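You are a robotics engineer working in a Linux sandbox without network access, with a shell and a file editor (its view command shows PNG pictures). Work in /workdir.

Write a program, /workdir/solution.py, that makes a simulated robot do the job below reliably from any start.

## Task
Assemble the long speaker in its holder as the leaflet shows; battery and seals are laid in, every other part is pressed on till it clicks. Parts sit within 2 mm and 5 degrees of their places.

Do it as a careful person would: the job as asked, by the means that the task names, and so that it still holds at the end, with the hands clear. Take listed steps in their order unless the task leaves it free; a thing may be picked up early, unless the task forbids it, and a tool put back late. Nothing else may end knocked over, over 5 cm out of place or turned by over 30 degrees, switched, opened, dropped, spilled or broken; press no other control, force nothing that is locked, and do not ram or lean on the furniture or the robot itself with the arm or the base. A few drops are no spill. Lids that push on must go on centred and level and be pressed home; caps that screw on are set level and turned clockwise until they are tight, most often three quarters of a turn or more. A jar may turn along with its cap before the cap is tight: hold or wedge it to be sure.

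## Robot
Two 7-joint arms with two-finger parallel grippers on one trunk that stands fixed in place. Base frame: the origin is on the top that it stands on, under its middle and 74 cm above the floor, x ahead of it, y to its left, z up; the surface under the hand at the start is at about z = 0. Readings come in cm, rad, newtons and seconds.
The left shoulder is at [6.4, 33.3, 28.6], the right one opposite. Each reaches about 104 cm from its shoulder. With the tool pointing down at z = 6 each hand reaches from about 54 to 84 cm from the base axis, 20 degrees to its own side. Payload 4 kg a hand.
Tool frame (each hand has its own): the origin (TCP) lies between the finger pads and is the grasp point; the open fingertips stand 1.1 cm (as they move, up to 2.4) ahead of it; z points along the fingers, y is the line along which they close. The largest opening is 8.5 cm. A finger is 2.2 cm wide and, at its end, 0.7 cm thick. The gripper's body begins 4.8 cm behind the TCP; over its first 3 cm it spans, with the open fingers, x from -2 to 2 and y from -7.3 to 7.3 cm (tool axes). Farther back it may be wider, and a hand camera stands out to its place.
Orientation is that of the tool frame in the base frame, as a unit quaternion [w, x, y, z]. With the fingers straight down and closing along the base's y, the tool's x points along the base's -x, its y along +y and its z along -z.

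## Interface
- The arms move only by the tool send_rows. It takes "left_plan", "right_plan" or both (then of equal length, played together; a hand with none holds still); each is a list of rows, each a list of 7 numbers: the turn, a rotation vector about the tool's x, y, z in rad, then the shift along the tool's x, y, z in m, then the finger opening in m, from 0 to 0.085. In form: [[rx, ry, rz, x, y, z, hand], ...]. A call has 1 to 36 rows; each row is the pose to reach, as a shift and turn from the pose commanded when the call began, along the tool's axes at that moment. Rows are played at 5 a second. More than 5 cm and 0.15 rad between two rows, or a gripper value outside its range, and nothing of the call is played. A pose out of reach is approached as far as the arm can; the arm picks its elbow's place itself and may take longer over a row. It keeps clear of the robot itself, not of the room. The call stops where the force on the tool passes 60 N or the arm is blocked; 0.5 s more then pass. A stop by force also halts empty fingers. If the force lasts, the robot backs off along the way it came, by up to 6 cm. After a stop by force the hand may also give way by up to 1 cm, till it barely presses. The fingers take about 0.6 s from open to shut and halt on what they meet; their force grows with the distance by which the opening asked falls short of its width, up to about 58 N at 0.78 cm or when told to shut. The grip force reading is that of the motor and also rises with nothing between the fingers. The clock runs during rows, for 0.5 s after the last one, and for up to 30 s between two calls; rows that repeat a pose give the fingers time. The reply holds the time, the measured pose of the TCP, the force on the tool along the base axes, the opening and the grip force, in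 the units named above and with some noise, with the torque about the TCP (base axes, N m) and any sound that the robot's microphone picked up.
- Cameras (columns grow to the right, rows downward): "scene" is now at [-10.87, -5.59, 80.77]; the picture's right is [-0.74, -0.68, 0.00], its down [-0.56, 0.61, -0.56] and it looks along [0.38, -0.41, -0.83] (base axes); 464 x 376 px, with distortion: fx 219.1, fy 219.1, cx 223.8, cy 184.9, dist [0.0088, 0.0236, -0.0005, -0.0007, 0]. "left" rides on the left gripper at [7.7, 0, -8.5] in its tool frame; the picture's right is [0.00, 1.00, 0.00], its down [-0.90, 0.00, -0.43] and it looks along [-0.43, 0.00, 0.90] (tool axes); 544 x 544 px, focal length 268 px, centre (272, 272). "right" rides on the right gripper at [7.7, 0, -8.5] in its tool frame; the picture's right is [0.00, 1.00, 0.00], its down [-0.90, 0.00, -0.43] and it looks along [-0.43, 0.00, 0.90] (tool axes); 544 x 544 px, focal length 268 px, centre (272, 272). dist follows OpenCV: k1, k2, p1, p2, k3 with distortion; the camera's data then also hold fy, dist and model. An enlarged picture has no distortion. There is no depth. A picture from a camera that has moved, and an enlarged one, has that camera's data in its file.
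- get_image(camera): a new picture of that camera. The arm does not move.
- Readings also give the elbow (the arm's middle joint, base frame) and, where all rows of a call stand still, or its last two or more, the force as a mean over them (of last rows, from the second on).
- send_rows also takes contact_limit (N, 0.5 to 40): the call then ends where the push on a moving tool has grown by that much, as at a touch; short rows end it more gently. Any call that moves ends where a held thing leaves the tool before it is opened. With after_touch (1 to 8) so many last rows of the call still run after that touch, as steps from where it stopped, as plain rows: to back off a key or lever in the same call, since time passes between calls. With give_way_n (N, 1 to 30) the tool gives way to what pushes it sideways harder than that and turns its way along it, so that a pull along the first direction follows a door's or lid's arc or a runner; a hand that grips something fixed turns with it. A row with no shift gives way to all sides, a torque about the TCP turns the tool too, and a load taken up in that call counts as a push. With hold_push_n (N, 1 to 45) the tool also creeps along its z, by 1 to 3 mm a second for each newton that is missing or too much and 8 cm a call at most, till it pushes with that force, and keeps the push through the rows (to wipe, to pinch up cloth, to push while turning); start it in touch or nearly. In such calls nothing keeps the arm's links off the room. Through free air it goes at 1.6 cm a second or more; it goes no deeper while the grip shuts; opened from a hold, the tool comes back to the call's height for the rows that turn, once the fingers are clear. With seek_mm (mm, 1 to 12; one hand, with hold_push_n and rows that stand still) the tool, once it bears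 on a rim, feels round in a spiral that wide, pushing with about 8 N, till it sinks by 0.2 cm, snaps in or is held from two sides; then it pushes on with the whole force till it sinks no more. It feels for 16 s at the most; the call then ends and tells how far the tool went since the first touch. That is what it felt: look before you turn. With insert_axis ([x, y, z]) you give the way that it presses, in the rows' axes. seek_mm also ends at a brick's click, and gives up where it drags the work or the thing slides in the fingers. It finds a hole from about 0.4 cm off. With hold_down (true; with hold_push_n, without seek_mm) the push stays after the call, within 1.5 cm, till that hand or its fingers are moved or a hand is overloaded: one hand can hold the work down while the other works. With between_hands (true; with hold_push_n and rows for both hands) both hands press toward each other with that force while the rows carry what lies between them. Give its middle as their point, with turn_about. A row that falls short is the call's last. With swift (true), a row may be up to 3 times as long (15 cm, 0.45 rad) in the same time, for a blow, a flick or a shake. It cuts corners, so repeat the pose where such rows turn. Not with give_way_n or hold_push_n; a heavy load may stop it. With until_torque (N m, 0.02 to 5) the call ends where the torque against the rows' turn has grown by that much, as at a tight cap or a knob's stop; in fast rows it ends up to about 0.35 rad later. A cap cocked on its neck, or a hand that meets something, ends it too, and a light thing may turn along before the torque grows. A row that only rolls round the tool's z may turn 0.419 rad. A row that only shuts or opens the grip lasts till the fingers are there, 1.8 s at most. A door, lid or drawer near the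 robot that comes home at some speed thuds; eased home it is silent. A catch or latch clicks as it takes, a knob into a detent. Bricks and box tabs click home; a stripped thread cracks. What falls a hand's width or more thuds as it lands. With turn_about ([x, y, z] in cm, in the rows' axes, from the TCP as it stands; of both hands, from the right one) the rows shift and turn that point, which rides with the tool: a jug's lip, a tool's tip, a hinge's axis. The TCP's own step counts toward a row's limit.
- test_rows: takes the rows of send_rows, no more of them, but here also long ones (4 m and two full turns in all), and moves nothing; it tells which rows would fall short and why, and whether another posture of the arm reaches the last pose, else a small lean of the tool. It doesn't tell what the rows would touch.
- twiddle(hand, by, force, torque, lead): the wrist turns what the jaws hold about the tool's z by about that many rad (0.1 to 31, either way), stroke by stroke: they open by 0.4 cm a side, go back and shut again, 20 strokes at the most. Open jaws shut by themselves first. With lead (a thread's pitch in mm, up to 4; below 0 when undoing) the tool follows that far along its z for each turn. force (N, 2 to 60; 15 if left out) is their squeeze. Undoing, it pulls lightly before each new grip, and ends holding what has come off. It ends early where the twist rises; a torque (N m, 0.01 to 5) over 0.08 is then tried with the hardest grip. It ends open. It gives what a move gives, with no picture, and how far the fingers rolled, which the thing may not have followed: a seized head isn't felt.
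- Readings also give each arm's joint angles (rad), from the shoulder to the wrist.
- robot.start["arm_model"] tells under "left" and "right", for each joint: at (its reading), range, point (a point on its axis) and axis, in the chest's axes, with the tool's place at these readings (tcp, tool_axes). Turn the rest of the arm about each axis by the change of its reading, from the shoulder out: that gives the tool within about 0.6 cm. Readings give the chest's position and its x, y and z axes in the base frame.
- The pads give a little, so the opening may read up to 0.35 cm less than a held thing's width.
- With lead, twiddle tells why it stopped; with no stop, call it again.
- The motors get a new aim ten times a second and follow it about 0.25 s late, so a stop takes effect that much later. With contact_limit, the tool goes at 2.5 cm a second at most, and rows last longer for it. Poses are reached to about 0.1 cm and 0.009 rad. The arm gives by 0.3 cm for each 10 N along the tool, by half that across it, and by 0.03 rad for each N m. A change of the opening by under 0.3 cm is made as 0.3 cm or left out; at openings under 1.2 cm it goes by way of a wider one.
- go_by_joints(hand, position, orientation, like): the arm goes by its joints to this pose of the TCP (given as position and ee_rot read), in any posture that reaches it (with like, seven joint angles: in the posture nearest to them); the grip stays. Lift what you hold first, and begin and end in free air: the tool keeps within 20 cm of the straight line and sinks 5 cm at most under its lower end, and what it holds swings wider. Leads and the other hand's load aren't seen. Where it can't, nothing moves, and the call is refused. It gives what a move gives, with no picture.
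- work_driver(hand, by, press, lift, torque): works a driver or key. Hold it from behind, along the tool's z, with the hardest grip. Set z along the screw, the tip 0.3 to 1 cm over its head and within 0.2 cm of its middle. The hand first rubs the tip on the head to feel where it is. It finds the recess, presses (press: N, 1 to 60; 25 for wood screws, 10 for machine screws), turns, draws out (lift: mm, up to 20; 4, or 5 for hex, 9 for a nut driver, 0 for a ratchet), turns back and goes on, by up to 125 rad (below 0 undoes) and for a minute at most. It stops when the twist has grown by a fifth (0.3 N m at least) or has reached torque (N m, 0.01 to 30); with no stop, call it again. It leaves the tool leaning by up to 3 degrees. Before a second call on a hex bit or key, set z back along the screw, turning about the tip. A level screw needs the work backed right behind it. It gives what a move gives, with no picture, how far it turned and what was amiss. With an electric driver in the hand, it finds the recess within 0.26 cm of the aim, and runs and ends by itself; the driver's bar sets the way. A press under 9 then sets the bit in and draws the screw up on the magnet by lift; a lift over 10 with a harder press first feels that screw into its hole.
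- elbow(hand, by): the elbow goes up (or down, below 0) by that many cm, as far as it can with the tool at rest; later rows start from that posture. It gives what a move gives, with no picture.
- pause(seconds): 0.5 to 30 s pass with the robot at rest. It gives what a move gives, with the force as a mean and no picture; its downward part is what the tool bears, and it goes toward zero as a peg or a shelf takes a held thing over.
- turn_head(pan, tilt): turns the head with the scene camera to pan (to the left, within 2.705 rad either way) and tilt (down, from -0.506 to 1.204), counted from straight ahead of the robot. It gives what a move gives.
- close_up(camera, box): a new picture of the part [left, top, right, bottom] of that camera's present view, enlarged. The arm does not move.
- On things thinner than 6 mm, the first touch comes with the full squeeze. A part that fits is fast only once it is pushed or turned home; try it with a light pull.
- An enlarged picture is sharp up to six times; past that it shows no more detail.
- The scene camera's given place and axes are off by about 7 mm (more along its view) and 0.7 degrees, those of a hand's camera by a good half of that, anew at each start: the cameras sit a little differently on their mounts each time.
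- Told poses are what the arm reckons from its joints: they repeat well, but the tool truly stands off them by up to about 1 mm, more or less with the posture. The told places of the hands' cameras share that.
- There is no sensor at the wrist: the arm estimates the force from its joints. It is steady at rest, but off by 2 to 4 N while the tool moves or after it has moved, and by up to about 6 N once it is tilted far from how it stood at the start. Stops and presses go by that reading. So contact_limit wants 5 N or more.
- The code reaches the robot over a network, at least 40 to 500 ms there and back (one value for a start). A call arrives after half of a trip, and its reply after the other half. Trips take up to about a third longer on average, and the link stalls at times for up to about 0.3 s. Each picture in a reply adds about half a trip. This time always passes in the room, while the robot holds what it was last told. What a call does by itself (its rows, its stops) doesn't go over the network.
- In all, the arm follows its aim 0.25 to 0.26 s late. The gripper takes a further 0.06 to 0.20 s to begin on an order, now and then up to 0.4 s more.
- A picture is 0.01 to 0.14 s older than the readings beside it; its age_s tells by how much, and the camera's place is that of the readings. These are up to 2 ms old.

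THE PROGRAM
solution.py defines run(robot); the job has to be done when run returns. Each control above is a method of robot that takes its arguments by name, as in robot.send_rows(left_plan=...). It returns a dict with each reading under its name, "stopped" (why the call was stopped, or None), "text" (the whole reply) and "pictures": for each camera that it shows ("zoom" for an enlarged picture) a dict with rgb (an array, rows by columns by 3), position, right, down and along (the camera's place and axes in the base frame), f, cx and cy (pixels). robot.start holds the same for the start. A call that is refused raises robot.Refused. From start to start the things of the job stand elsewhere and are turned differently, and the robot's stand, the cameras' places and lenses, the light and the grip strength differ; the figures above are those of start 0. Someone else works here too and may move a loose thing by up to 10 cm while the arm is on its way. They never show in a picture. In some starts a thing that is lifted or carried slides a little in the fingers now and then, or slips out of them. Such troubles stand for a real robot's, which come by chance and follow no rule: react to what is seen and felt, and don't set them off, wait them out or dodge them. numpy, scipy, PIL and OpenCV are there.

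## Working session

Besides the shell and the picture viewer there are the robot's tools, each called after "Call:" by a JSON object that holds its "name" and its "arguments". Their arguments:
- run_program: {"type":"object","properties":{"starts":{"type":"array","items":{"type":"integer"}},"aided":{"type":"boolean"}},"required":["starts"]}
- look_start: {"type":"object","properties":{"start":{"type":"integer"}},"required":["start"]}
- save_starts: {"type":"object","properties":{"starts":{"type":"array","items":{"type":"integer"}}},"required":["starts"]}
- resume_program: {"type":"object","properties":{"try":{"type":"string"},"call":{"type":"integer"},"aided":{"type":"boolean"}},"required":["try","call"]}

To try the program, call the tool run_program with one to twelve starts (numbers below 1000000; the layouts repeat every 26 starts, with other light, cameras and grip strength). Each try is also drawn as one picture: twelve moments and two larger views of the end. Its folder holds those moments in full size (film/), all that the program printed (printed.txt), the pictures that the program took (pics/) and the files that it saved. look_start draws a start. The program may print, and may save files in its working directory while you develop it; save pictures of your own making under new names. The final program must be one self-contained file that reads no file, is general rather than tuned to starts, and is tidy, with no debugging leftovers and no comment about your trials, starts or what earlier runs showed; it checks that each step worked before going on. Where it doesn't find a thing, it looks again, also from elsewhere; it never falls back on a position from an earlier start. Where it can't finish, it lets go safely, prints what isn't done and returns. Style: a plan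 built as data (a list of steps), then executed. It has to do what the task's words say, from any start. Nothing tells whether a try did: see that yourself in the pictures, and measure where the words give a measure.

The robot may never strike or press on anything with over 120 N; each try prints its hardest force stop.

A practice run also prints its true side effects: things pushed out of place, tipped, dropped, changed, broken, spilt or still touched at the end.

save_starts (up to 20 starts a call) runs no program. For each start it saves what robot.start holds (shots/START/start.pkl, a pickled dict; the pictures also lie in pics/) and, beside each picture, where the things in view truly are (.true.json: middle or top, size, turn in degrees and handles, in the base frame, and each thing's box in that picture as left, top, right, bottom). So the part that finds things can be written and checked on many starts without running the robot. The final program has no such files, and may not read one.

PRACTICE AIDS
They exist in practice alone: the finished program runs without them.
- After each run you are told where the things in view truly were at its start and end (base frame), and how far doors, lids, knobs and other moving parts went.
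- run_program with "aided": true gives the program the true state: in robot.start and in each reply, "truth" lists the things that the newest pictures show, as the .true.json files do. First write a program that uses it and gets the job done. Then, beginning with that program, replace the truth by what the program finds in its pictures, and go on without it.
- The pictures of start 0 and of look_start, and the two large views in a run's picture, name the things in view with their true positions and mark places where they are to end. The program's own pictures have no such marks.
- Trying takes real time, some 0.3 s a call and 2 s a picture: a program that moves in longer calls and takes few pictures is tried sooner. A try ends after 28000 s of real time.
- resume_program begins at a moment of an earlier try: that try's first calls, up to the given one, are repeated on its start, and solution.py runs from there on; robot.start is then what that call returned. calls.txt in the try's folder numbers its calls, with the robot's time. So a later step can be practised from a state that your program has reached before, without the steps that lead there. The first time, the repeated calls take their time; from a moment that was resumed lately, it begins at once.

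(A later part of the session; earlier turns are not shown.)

Call:
{"name": "run_program", "arguments": {"starts": [116,117,118,119,120,121,122,123,124,125,126,128]}}

```text
start 116: the program ran to its end; ended at 1150 s after 551 calls; force stops 0; side effects: none; picture: runs/073_start116/film.png
truly, at the start (base frame, cm): battery pack middle [36.9, -22.0, 0.8], turned 52.0 degrees; orange seal middle [14.7, -73.5, 0.2], turned -175.0 degrees; orange seal middle [12.6, -40.8, 0.2], turned -7.0 degrees; white battery clip middle [25.4, -56.6, 0.7], turned -146.0 degrees; circuit board middle [25.1, -21.1, 2.2], turned 6.0 degrees; red wireless module middle [12.1, -26.5, 0.5], turned 59.0 degrees; black baffle middle [43.6, -37.8, 0.9], turned -76.0 degrees; bar driver middle [23.8, -69.9, 1.3], turned 41.0 degrees; bar driver middle [12.6, -48.8, 1.3], turned 12.0 degrees; silver bass disc middle [40.7, -52.7, 0.8], turned 157.0 degrees; ribbed volume knob middle [11.6, -57.4, 0.8], turned -5.0 degrees; orange power button middle [55.2, -70.0, 0.6], turned 10.0 degrees; long grille middle [37.4, -65.2, 0.8], turned -117.0 degrees; header card middle [36.5, -8.8, 7.4], turned -180.0 degrees; long divider middle [36.5, -5.6, 2.1], turned -180.0 degrees; price card middle [30.0, -2.4, 2.4], turned -180.0 degrees
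truly, at the end (base frame, cm): battery pack middle [29.0, -34.9, 2.0], turned -90.0 degrees; circuit board middle [29.0, -44.8, 4.0], turned -90.0 degrees; black baffle middle [29.0, -40.0, 5.1], turned -90.0 degrees; ribbed volume knob middle [30.1, -47.6, 6.2], turned 143.0 degrees; orange power button middle [27.5, -47.6, 6.0], turned 8.0 degrees; long grille middle [29.0, -38.1, 6.1], turned -90.0 degrees; long grey shell middle [29.0, -40.0, 2.8], turned -90.0 degrees
The speaker is assembled.
real 1271 calls 551

start 117: the program ran to its end; ended at 1192 s after 595 calls; force stops 0; side effects: none; picture: runs/073_start117/film.png
truly, at the start (base frame, cm): battery pack middle [27.9, -30.3, 0.8], turned -101.0 degrees; orange seal middle [24.8, -95.3, 0.2], turned -151.0 degrees; orange seal middle [44.0, -90.2, 0.2], turned 64.0 degrees; white battery clip middle [19.0, -36.1, 0.7], turned 136.0 degrees; circuit board middle [15.0, -46.7, 2.2], turned 40.0 degrees; red wireless module middle [34.6, -25.7, 0.5], turned 32.0 degrees; black baffle middle [45.5, -38.1, 0.9], turned -91.0 degrees; bar driver middle [40.1, -59.8, 1.3], turned -79.0 degrees; bar driver middle [31.0, -70.9, 1.3], turned 166.0 degrees; silver bass disc middle [43.6, -73.5, 0.8], turned 123.0 degrees; ribbed volume knob middle [16.1, -57.0, 0.8], turned -72.0 degrees; orange power button middle [38.0, -53.6, 0.6], turned -5.0 degrees; long grille middle [13.4, -67.2, 0.8], turned -139.0 degrees; leaflet middle [62.9, 7.0, 13.3], turned -90.0 degrees; short divider middle [43.6, -9.2, 2.1], turned -180.0 degrees; small red speaker middle [44.5, 0.0, 3.4], turned -86.0 degrees
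truly, at the end (base frame, cm): red wireless module middle [29.0, -52.1, 2.5], turned 90.0 degrees; black baffle middle [29.0, -50.0, 5.1], turned -90.0 degrees; ribbed volume knob middle [30.0, -57.6, 6.2], turned -72.0 degrees; orange power button middle [27.4, -57.5, 6.0], turned -19.0 degrees; long grille middle [29.0, -48.1, 6.1], turned -90.0 degrees; long grey shell middle [29.0, -50.0, 2.8], turned -90.0 degrees
second seal: it is not between the fingers
The speaker is assembled.
real 1384 calls 595

start 118: the program ran to its end; ended at 1168 s after 545 calls; force stops 0; side effects: none; picture: runs/073_start118/film.png
truly, at the start (base frame, cm): battery pack middle [47.9, -35.3, 0.8], turned -130.0 degrees; orange seal middle [47.1, -75.6, 0.2], turned -100.0 degrees; orange seal middle [9.0, -67.0, 0.2], turned -8.0 degrees; white battery clip middle [20.6, -48.9, 0.7], turned 151.0 degrees; circuit board middle [17.8, -34.4, 2.2], turned -61.0 degrees; red wireless module middle [35.4, -17.4, 0.5], turned 107.0 degrees; black baffle middle [39.4, -33.8, 0.9], turned -82.0 degrees; bar driver middle [23.0, -55.5, 1.3], turned -101.0 degrees; bar driver middle [30.8, -74.3, 1.3], turned -137.0 degrees; silver bass disc middle [47.5, -50.0, 0.8], turned -55.0 degrees; orange power button middle [34.6, -80.4, 0.6], turned -168.0 degrees; long grille middle [35.7, -61.6, 0.8], turned -72.0 degrees; header card middle [36.5, -8.8, 7.4], turned -180.0 degrees; short divider middle [43.6, 0.8, 2.1], turned -180.0 degrees; long divider middle [36.5, -5.6, 2.1], turned -180.0 degrees; price card middle [30.0, -2.4, 2.4], turned -180.0 degrees
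truly, at the end (base frame, cm): battery pack middle [28.9, -35.0, 2.0], turned -90.0 degrees; red wireless module middle [29.0, -42.1, 2.5], turned -90.0 degrees; black baffle middle [29.0, -40.0, 5.1], turned -90.0 degrees; ribbed volume knob middle [30.1, -47.6, 6.2], turned -146.0 degrees; orange power button middle [27.5, -47.6, 6.0], turned -155.0 degrees; long grille middle [29.0, -38.1, 6.1], turned -90.0 degrees; long grey shell middle [29.0, -40.0, 2.8], turned -90.0 degrees
second seal: it is not between the fingers
The speaker is assembled.
real 1294 calls 545

start 119: the program ran to its end; ended at 1661 s after 623 calls; force stops 0; side effects: none; picture: runs/073_start119/film.png
truly, at the start (base frame, cm): battery pack middle [17.5, -35.9, 0.8], turned -149.0 degrees; orange seal middle [32.2, -54.2, 0.2], turned 3.0 degrees; orange seal middle [19.2, -77.0, 0.2], turned 149.0 degrees; white battery clip middle [48.9, -50.1, 0.7], turned -46.0 degrees; circuit board middle [38.4, -21.2, 2.2], turned 32.0 degrees; red wireless module middle [20.4, -24.1, 0.5], turned 132.0 degrees; black baffle middle [40.3, -37.2, 0.9], turned 69.0 degrees; bar driver middle [19.5, -49.0, 1.3], turned -126.0 degrees; silver bass disc middle [48.2, -74.2, 0.8], turned 176.0 degrees; ribbed volume knob middle [39.0, -51.4, 0.8], turned 45.0 degrees; orange power button middle [46.8, -56.7, 0.6], turned 151.0 degrees; long grille middle [32.3, -64.1, 0.8], turned 153.0 degrees; header card middle [36.5, -8.8, 7.4], turned -180.0 degrees; long divider middle [36.5, -5.6, 2.1], turned -180.0 degrees; price card middle [30.0, -2.4, 2.4], turned -180.0 degrees; short divider middle [43.6, 0.8, 2.1], turned -180.0 degrees
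truly, at the end (base frame, cm): circuit board middle [29.0, -44.8, 4.0], turned -90.0 degrees; red wireless module middle [29.0, -42.1, 2.5], turned 90.0 degrees; black baffle middle [29.0, -40.0, 5.1], turned -90.0 degrees; bar driver middle [29.0, -33.4, 5.2], turned -51.0 degrees; ribbed volume knob middle [30.1, -47.6, 6.2], turned 26.0 degrees; orange power button middle [27.5, -47.6, 6.0], turned 151.0 degrees; long grille middle [29.0, -38.1, 6.1], turned -90.0 degrees; long grey shell middle [29.0, -40.0, 2.8], turned -90.0 degrees
baffle: it is not between the fingers
baffle: it is not between the fingers
second seal: it is no longer where it was
The speaker is assembled.
real 1739 calls 623

start 120: the program ran to its end; ended at 1333 s after 593 calls; force stops 0; side effects: none; picture: runs/073_start120/film.png
truly, at the start (base frame, cm): battery pack middle [4.3, 21.7, 0.8], turned -176.0 degrees; orange seal middle [23.1, -17.0, 0.2], turned 167.0 degrees; orange seal middle [18.6, -31.1, 0.2], turned 177.0 degrees; white battery clip middle [18.9, 26.0, 0.7], turned -34.0 degrees; circuit board middle [7.9, 9.9, 2.2], turned -152.0 degrees; red wireless module middle [10.5, 21.9, 0.5], turned -153.0 degrees; black baffle middle [28.0, 23.6, 0.9], turned -80.0 degrees; bar driver middle [-4.6, -10.5, 1.3], turned 37.0 degrees; bar driver middle [4.1, -14.9, 1.3], turned 136.0 degrees; silver bass disc middle [12.9, -10.5, 0.8], turned -4.0 degrees; ribbed volume knob middle [37.1, -22.3, 0.8], turned 103.0 degrees; orange power button middle [31.9, 8.0, 0.6], turned 32.0 degrees; long grille middle [31.4, -3.9, 0.8], turned -118.0 degrees; leaflet middle [51.9, 14.4, 13.3], turned -90.0 degrees; header card middle [26.5, 41.2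, 7.4], turned -180.0 degrees; short divider middle [33.6, 50.8, 2.1], turned -180.0 degrees
truly, at the end (base frame, cm): white battery clip middle [19.0, 13.6, 2.6], turned 90.0 degrees; black baffle middle [19.0, 10.0, 5.1], turned -90.0 degrees; ribbed volume knob middle [20.0, 2.4, 6.2], turned 103.0 degrees; orange power button middle [17.4, 2.4, 6.0], turned 5.0 degrees; long grille middle [19.0, 11.9, 6.1], turned -90.0 degrees; short divider middle [19.4, 50.8, 2.1], turned -180.0 degrees; header card middle [26.5, 41.2, 7.4], turned -180.0 degrees; price card middle [20.0, 47.6, 2.4], turned -180.0 degrees; blue display tray middle [20.2, 67.0, 2.1], turned -90.0 degrees; long divider middle [26.5, 44.4, 2.1], turned -180.0 degrees; small red speaker middle [34.5, 60.0, 3.4], turned -86.0 degrees; short divider middle [33.6, 50.8, 2.1], turned -180.0 degrees; small blue speaker middle [34.5, 70.5, 3.4], turned -87.0 degrees
battery clip: it is no longer where it was
The speaker is assembled.
real 1441 calls 593

start 121: the program ran to its end; ended at 1452 s after 617 calls; force stops 0; side effects: none; picture: runs/073_start121/film.png
truly, at the start (base frame, cm): battery pack middle [16.3, -33.5, 0.8], turned -164.0 degrees; orange seal middle [24.0, -81.8, 0.2], turned 72.0 degrees; orange seal middle [17.3, -71.1, 0.2], turned -143.0 degrees; white battery clip middle [35.0, -35.7, 0.7], turned -166.0 degrees; circuit board middle [12.4, -22.8, 2.2], turned -41.0 degrees; red wireless module middle [34.5, -17.6, 0.5], turned 53.0 degrees; black baffle middle [40.6, -33.3, 0.9], turned -88.0 degrees; bar driver middle [32.2, -81.4, 1.3], turned 0.0 degrees; bar driver middle [14.5, -42.7, 1.3], turned 19.0 degrees; silver bass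 disc middle [46.5, -49.3, 0.8], turned -64.0 degrees; ribbed volume knob middle [15.0, -61.6, 0.8], turned -134.0 degrees; orange power button middle [41.7, -74.0, 0.6], turned 49.0 degrees; long grille middle [34.4, -62.4, 0.8], turned -89.0 degrees; header card middle [36.5, -8.8, 7.4], turned -180.0 degrees; short divider middle [43.6, 0.8, 2.1], turned -180.0 degrees; long divider middle [36.5, -5.6, 2.1], turned -180.0 degrees
truly, at the end (base frame, cm): white battery clip middle [29.0, -36.4, 2.6], turned 90.0 degrees; red wireless module middle [29.0, -42.1, 2.5], turned -88.0 degrees; black baffle middle [29.0, -40.0, 5.1], turned -90.0 degrees; silver bass disc middle [29.0, -38.1, 5.6], turned -46.0 degrees; ribbed volume knob middle [30.1, -47.5, 6.2], turned -104.0 degrees; orange power button middle [27.5, -47.6, 6.0], turned 65.0 degrees; long grille middle [29.0, -38.1, 6.1], turned -90.0 degrees; long grey shell middle [29.0, -40.0, 2.8], turned -90.0 degrees
bass disc: it is not between the fingers
The speaker is assembled.
real 1503 calls 617

start 122: the program ran to its end; ended at 1258 s after 565 calls; force stops 0; side effects: none; picture: runs/073_start122/film.png
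truly, at the start (base frame, cm): battery pack middle [16.2, -19.1, 0.8], turned -67.0 degrees; orange seal middle [17.5, -35.3, 0.2], turned -40.0 degrees; orange seal middle [27.6, -58.0, 0.2], turned -48.0 degrees; white battery clip middle [23.2, -23.7, 0.7], turned -118.0 degrees; circuit board middle [43.1, -27.6, 2.2], turned -151.0 degrees; red wireless module middle [43.6, -19.3, 0.5], turned 55.0 degrees; black baffle middle [48.2, -45.7, 0.9], turned 92.0 degrees; bar driver middle [32.7, -23.7, 1.3], turned 177.0 degrees; bar driver middle [15.0, -66.2, 1.3], turned 102.0 degrees; silver bass disc middle [41.5, -38.4, 0.8], turned -79.0 degrees; ribbed volume knob middle [48.2, -66.9, 0.8], turned 160.0 degrees; long grille middle [38.8, -56.1, 0.8], turned -88.0 degrees; header card middle [36.5, -8.8, 7.4], turned -180.0 degrees; leaflet middle [63.2, -39.7, 13.3], turned -91.0 degrees; short divider middle [43.6, 0.8, 2.1], turned -180.0 degrees; long divider middle [36.5, -5.6, 2.1], turned -180.0 degrees
truly, at the end (base frame, cm): white battery clip middle [29.0, -36.4, 2.6], turned -91.0 degrees; circuit board middle [29.0, -44.8, 4.0], turned -90.0 degrees; red wireless module middle [29.0, -42.1, 2.5], turned 90.0 degrees; black baffle middle [29.0, -40.0, 5.1], turned -90.0 degrees; bar driver middle [29.0, -42.8, 5.2], turned 161.0 degrees; silver bass disc middle [29.0, -38.1, 5.6], turned -79.0 degrees; ribbed volume knob middle [30.1, -47.6, 6.2], turned 159.0 degrees; orange power button middle [27.5, -47.6, 6.0], turned -141.0 degrees; long grille middle [29.0, -38.1, 6.1], turned -90.0 degrees; long grey shell middle [29.0, -40.0, 2.8], turned -90.0 degrees
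button: it is not between the fingers
The speaker is assembled.
real 1392 calls 565

start 123: the program ran to its end; ended at 2145 s after 929 calls; force stops 0; side effects: none; picture: runs/073_start123/film.png
truly, at the start (base frame, cm): battery pack middle [0.4, -11.6, 0.8], turned 147.0 degrees; orange seal middle [38.2, -41.7, 0.2], turned -158.0 degrees; orange seal middle [8.3, -21.9, 0.2], turned 59.0 degrees; white battery clip middle [26.8, 1.6, 0.7], turned -142.0 degrees; circuit board middle [12.3, -4.1, 2.2], turned 177.0 degrees; black baffle middle [33.0, -16.4, 0.9], turned 64.0 degrees; bar driver middle [37.1, -59.8, 1.3], turned 55.0 degrees; bar driver middle [15.6, -38.8, 1.3], turned 166.0 degrees; silver bass disc middle [23.3, -43.7, 0.8], turned -9.0 degrees; orange power button middle [38.3, -47.2, 0.6], turned 61.0 degrees; long grille middle [30.8, -37.5, 0.8], turned -90.0 degrees; leaflet middle [52.9, -20.0, 13.3], turned -90.0 degrees; header card middle [26.5, 11.2, 7.4], turned -180.0 degrees; long divider middle [26.5, 14.4, 2.1], turned -180.0 degrees; short divider middle [33.6, 20.8, 2.1], turned -180.0 degrees
truly, at the end (base frame, cm): orange seal middle [19.1, -22.7, 5.5], turned -159.0 degrees; white battery clip middle [19.0, -16.4, 2.6], turned -91.0 degrees; black baffle middle [19.0, -20.0, 5.1], turned -90.0 degrees; long grille middle [19.0, -18.1, 6.1], turned -90.0 degrees; small yellow speaker middle [34.5, 51.0, 3.4], turned -95.0 degrees; blue display tray middle [20.2, 37.0, 2.1], turned -90.0 degrees
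second driver: it is not between the fingers
knob: it is not between the fingers
grille: it is not between the fingers
grille: it is not between the fingers
grille: the fingers meet something
The speaker is assembled.
real 2259 calls 929

start 124: the program ran to its end; ended at 1159 s after 556 calls; force stops 0; side effects: none; picture: runs/073_start124/film.png
truly, at the start (base frame, cm): battery pack middle [25.7, -20.7, 0.8], turned 84.0 degrees; orange seal middle [17.7, -77.9, 0.2], turned -83.0 degrees; white battery clip middle [26.3, -29.1, 0.7], turned 48.0 degrees; circuit board middle [15.5, -21.9, 2.2], turned -137.0 degrees; red wireless module middle [32.8, -18.3, 0.5], turned 175.0 degrees; black baffle middle [39.7, -26.3, 0.9], turned 165.0 degrees; bar driver middle [43.5, -67.7, 1.3], turned -101.0 degrees; bar driver middle [43.2, -35.2, 1.3], turned 180.0 degrees; silver bass disc middle [21.2, -66.0, 0.8], turned 175.0 degrees; ribbed volume knob middle [31.8, -61.5, 0.8], turned 68.0 degrees; orange power button middle [56.1, -63.8, 0.6], turned -123.0 degrees; long grille middle [45.5, -51.6, 0.8], turned -91.0 degrees; header card middle [36.5, -13.8, 7.4], turned -180.0 degrees; short divider middle [43.6, -4.2, 2.1], turned -180.0 degrees; long grey shell middle [29.0, -45.0, 2.8], turned -90.0 degrees; small red speaker middle [44.5, 5.0, 3.4], turned -86.0 degrees
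truly, at the end (base frame, cm): battery pack middle [29.0, -39.9, 2.0], turned 90.0 degrees; white battery clip middle [29.0, -41.4, 2.6], turned 90.0 degrees; red wireless module middle [29.0, -47.1, 2.5], turned 90.0 degrees; black baffle middle [29.0, -45.0, 5.1], turned -90.0 degrees; bar driver middle [29.0, -38.4, 5.2], turned 164.0 degrees; ribbed volume knob middle [30.1, -52.6, 6.2], turned 66.0 degrees; orange power button middle [27.5, -52.6, 6.0], turned -139.0 degrees; long grille middle [29.0, -43.1, 6.1], turned -90.0 degrees; long grey shell middle [29.0, -45.0, 2.8], turned -90.0 degrees
The speaker is assembled.
real 1308 calls 556

start 125: the program ran to its end; ended at 1400 s after 543 calls; force stops 0; side effects: none; picture: runs/073_start125/film.png
truly, at the start (base frame, cm): battery pack middle [18.8, 30.6, 0.8], turned 143.0 degrees; orange seal middle [21.9, -9.6, 0.2], turned -11.0 degrees; orange seal middle [12.2, -14.3, 0.2], turned 107.0 degrees; white battery clip middle [36.9, 0.8, 0.7], turned 82.0 degrees; circuit board middle [28.8, 31.4, 2.2], turned -52.0 degrees; red wireless module middle [8.7, 26.3, 0.5], turned 16.0 degrees; black baffle middle [28.4, 14.9, 0.9], turned -87.0 degrees; bar driver middle [6.5, 13.4, 1.3], turned 98.0 degrees; bar driver middle [39.9, -30.9, 1.3], turned 178.0 degrees; silver bass disc middle [41.1, -20.8, 0.8], turned 168.0 degrees; ribbed volume knob middle [27.9, -2.6, 0.8], turned 130.0 degrees; long grille middle [21.2, -26.5, 0.8], turned -14.0 degrees; leaflet middle [50.4, 15.4, 13.3], turned -88.0 degrees; header card middle [26.5, 41.2, 7.4], turned -180.0 degrees; long grey shell middle [19.0, 10.0, 2.8], turned -90.0 degrees; long divider middle [26.5, 44.4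, 2.1], turned -180.0 degrees
truly, at the end (base frame, cm): battery pack middle [19.0, 15.0, 2.0], turned 90.0 degrees; orange seal middle [18.9, 16.6, 5.5], turned -162.0 degrees; white battery clip middle [19.0, 13.6, 2.6], turned 90.0 degrees; circuit board middle [19.0, 5.2, 4.0], turned -90.0 degrees; black baffle middle [19.0, 10.0, 5.1], turned -90.0 degrees; silver bass disc middle [19.0, 11.9, 5.6], turned -148.0 degrees; ribbed volume knob middle [20.1, 2.4, 6.2], turned 129.0 degrees; orange power button middle [17.5, 2.4, 6.0], turned 72.0 degrees; long grille middle [19.0, 11.9, 6.1], turned -90.0 degrees; short divider middle [19.4, 50.8, 2.1], turned -180.0 degrees; header card middle [26.5, 41.2, 7.4], turned -180.0 degrees; blue display tray middle [20.2, 67.0, 2.1], turned -90.0 degrees; long divider middle [26.5, 44.4, 2.1], turned -180.0 degrees; small red speaker middle [34.5, 60.0, 3.4], turned -86.0 degrees; short divider middle [33.6, 50.8, 2.1], turned -180.0 degrees; small blue speaker middle [34.5, 70.5, 3.4], turned -87.0 degrees
first driver: there is no way for the left hand
The speaker is assembled.
real 1500 calls 543

start 126: the program ran to its end; ended at 1315 s after 612 calls; force stops 0; side effects: none; picture: runs/073_start126/film.png
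truly, at the start (base frame, cm): battery pack middle [25.5, -18.5, 0.8], turned -25.0 degrees; orange seal middle [16.3, -44.2, 0.2], turned 47.0 degrees; orange seal middle [25.7, -58.2, 0.2], turned 106.0 degrees; white battery clip middle [44.1, -24.3, 0.7], turned 118.0 degrees; circuit board middle [38.1, -12.8, 2.2], turned 168.0 degrees; red wireless module middle [42.0, -42.0, 0.5], turned 92.0 degrees; black baffle middle [35.0, -29.0, 0.9], turned -96.0 degrees; bar driver middle [23.4, -73.1, 1.3], turned 86.0 degrees; bar driver middle [16.3, -36.5, 1.3], turned -120.0 degrees; silver bass disc middle [11.2, -57.0, 0.8], turned -17.0 degrees; ribbed volume knob middle [41.3, -70.6, 0.8], turned -55.0 degrees; orange power button middle [33.5, -70.6, 0.6], turned -3.0 degrees; long grille middle [36.1, -49.3, 0.8], turned -85.0 degrees; header card middle [31.5, -3.8, 7.4], turned -180.0 degrees; short divider middle [38.6, 5.8, 2.1], turned -180.0 degrees; long divider middle [31.5, -0.6, 2.1], turned -180.0 degrees
truly, at the end (base frame, cm): battery pack middle [24.0, -30.0, 2.0], turned -91.0 degrees; white battery clip middle [24.0, -31.4, 2.6], turned -90.0 degrees; circuit board middle [24.0, -39.8, 4.0], turned -90.0 degrees; red wireless module middle [24.0, -37.1, 2.5], turned -90.0 degrees; black baffle middle [24.0, -35.0, 5.1], turned -90.0 degrees; ribbed volume knob middle [25.1, -42.6, 6.2], turned 125.0 degrees; orange power button middle [22.5, -42.6, 6.0], turned -33.0 degrees; long grille middle [24.0, -33.1, 6.1], turned -90.0 degrees
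board: it is not between the fingers
The speaker is assembled.
real 1393 calls 612

start 128: the program ran to its end; ended at 1123 s after 562 calls; force stops 0; side effects: none; picture: runs/073_start128/film.png
truly, at the start (base frame, cm): battery pack middle [1.5, -50.0, 0.8], turned 97.0 degrees; orange seal middle [12.1, -79.6, 0.2], turned -66.0 degrees; orange seal middle [37.7, -84.9, 0.2], turned 18.0 degrees; white battery clip middle [7.4, -21.5, 0.7], turned -173.0 degrees; circuit board middle [36.1, -27.0, 2.2], turned -17.0 degrees; red wireless module middle [14.2, -34.5, 0.5], turned -107.0 degrees; black baffle middle [29.4, -42.2, 0.9], turned -89.0 degrees; bar driver middle [40.6, -77.1, 1.3], turned 175.0 degrees; bar driver middle [11.4, -64.6, 1.3], turned 132.0 degrees; silver bass disc middle [39.5, -60.8, 0.8], turned 95.0 degrees; ribbed volume knob middle [46.2, -80.1, 0.8], turned -113.0 degrees; orange power button middle [12.9, -73.7, 0.6], turned -96.0 degrees; long grille middle [31.6, -70.7, 0.8], turned -80.0 degrees; small red speaker middle [34.5, 0.0, 3.4], turned -86.0 degrees; leaflet middle [52.9, 7.0, 13.3], turned -90.0 degrees; header card middle [26.5, -18.8, 7.4], turned -180.0 degrees
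truly, at the end (base frame, cm): circuit board middle [19.0, -54.8, 4.0], turned -89.0 degrees; red wireless module middle [19.0, -52.1, 2.5], turned -91.0 degrees; black baffle middle [19.0, -50.0, 5.1], turned -90.0 degrees; ribbed volume knob middle [20.1, -57.6, 6.2], turned -129.0 degrees; orange power button middle [17.5, -57.6, 6.0], turned -81.0 degrees; long grille middle [19.0, -48.1, 6.1], turned -89.0 degrees; long grey shell middle [19.0, -50.0, 2.8], turned -90.0 degrees
The speaker is assembled.
real 1297 calls 562
```

```bash
cd /workdir; python dev/ev.py runs/073_*; grep -n -B14 -A3 "TROUBLE there is no way" runs/073_start125/log.txt | sed 's/  */ /g' | cut -c1-210
```

```text
== 073_start116

== 073_start117
second seal:  !lost D068 R i072(m.84 e9.0 t0/0) i074(m.86 e9.0 t0/0) 
== 073_start118
second seal:  !lost D063 R i067(m.85 e9.0 t0/0) i069(m.83 e9.0 t0/0) 
== 073_start119
baffle:  !lost D051 R i055(m.70 e9.0 t0/0) i057(m.71 e9.0 t0/0) !lost D060 d062(m.68 e9.0 t21/0) d064(m.69 e9.0 t21/0) lay 
second seal:  !it is no longer where  D081 d083(m.00 e9.0 t62/0) d085(m.00 e9.0 t90/0) R i089(m.83 e9.0 t0/0) i091(m.83 e9.0 t0/0) 
== 073_start120
battery clip:  !it is no longer where  D032 R i036(m.79 e9.0 t0/0) i038(m.81 e9.0 t0/0) lay 
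== 073_start121
bass disc:  !lost D085 R i089(m.73 e9.0 t0/0) i091(m.67 e9.0 t0/0) 
== 073_start122
button:  !lost D082 d084(m.00 e9.0 t41/0) d086(m.00 e9.0 t38/0) R i090(m.78 e9.0 t0/0) i092(m.75 e9.0 t0/0) 
== 073_start123
second driver:  !lost D078 R i082(m.64 e9.0 t59/0) i084(m.75 e9.0 t59/0) lay R i088(m.77 e9.0 t0/0) i090(m.73 e9.0 t0/0) 
knob:  lay !lost D107 R i111(m.71 e9.0 t0/0) i113(m.71 e9.0 t0/0) lay 
grille:  !lost D122 R i126(m.73 e9.0 t177/0) i128(m.51 e9.0 t177/0) lay !lost D130 R i134(m.65 e9.0 t180/0) i136(m.47 e9.0 t180/0) lay R R i152(m.71 e9.0 t180/0) i154(m.64 e9.0 t180/0) lay R R i170(m.64 e9.0 t90/0) i172(m.43 e9.0 t90/0) !the fingers meet somet D174 R R i190(m.63 e9.0 t90/0) i192(m.48 e9.0 t90/0) lay R i196(m.83 e9.0 t0/0) i198(m.86 e9.0 t0/0)
== 073_start124

== 073_start125
first driver:  !there is no way for th R 
== 073_start126
board:  !lost inseat 
== 073_start128

418-[302] l follow swing [11.21 10.21 17.59] F [-1. 0. 0.] w 6.92 g 0.1 t 782.3 j3 0.00 
419-[303] l swing_to swing_to [19.79 -9.03 19.96] F [-2. -0. 1.] w 6.92 g 0.0 t 787.0 j3 -0.06 
420-[303] SWING l 0.63 1.23 4.7 cpu 0.0 [-1.349, 0.03, 0.0, 2.323, 0.01, 0.792, -1.36] [-1.266, 0.415, 0.0, 1.697, 0.02, 1.014, -0.133] w6.9
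421-[304] l swing_to swing_to [ 29.94 -23.35 17.6 ] F [-2. -0. 1.] w 6.92 g 0.1 t 791.7 j3 -0.02 
422-[304] SWING l 0.62 1.23 4.7 cpu 0.0 [-1.223, 0.419, -0.056, 1.695, 0.047, 1.019, -0.159] [-1.19, 0.801, 0.0, 1.073, 0.043, 1.232, 1.075] w6.9
423-[305] REFUSED go_by_joints it found no way there; nothing moved [ 39.7 -30.8 11.6] [1.11 1.19 0. 0.45 0.07 1.45 2.28]
424-[305] SWING l 0.63 1.21 -0.0 cpu 0.0 [-1.176, 0.799, -0.023, 1.077, 0.059, 1.229, 1.07] [-1.114, 1.186, 0.0, 0.448, 0.066, 1.45, 2.284] w6.9
425-[306] l follow swing [ 29.92 -23.35 22.1 ] F [-1. -0. -1.] w 6.92 g 0.0 t 793.9 j3 -0.03 
426-[307] REFUSED go_by_joints it found no way there; nothing moved [ 39.7 -30.8 14.6] [1.11 1.18 0. 0.36 0.07 1.54 2.29]
427-[307] SWING l 0.63 1.22 -0.0 cpu 0.0 [-1.175, 0.768, -0.03, 0.99, 0.061, 1.346, 1.073] [-1.114, 1.183, 0.0, 0.36, 0.066, 1.542, 2.29] w6.9
428-[308] l follow swing [ 29.92 -23.34 32.65] F [-2. -1. 1.] w 6.92 g 0.1 t 796.5 j3 -0.04 
429-[309] REFUSED go_by_joints it found no way there; nothing moved [ 39.7 -30.8 14.6] [1.11 1.18 0. 0.36 0.07 1.54 2.29]
430-[309] SWING l 0.42 1.20 -0.0 cpu 0.0 [-1.175, 0.761, -0.038, 0.67, 0.066, 1.674, 1.086] [-1.114, 1.183, 0.0, 0.36, 0.066, 1.542, 2.29] w6.9
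431-[310] l follow glide [ 36.41 -28.28 11.21] F [-1. -0. 1.] w 6.92 g 0.1 t 803.2 j3 -0.72 
432:[310] TROUBLE there is no way for the left hand
433-[310] RECOVER 
434-[311] l set_opening free_hand [ 36.49 -28.25 11.27] F [-2. -0. -0.] w 7.22 g 0.0 t 804.6 j3 -0.72 
435-[312] l follow free_hand [ 36.47 -28.22 15.1 ] F [0. 0. 2.] w 7.22 g 0.1 t 807.8 j3 -0.91 
```

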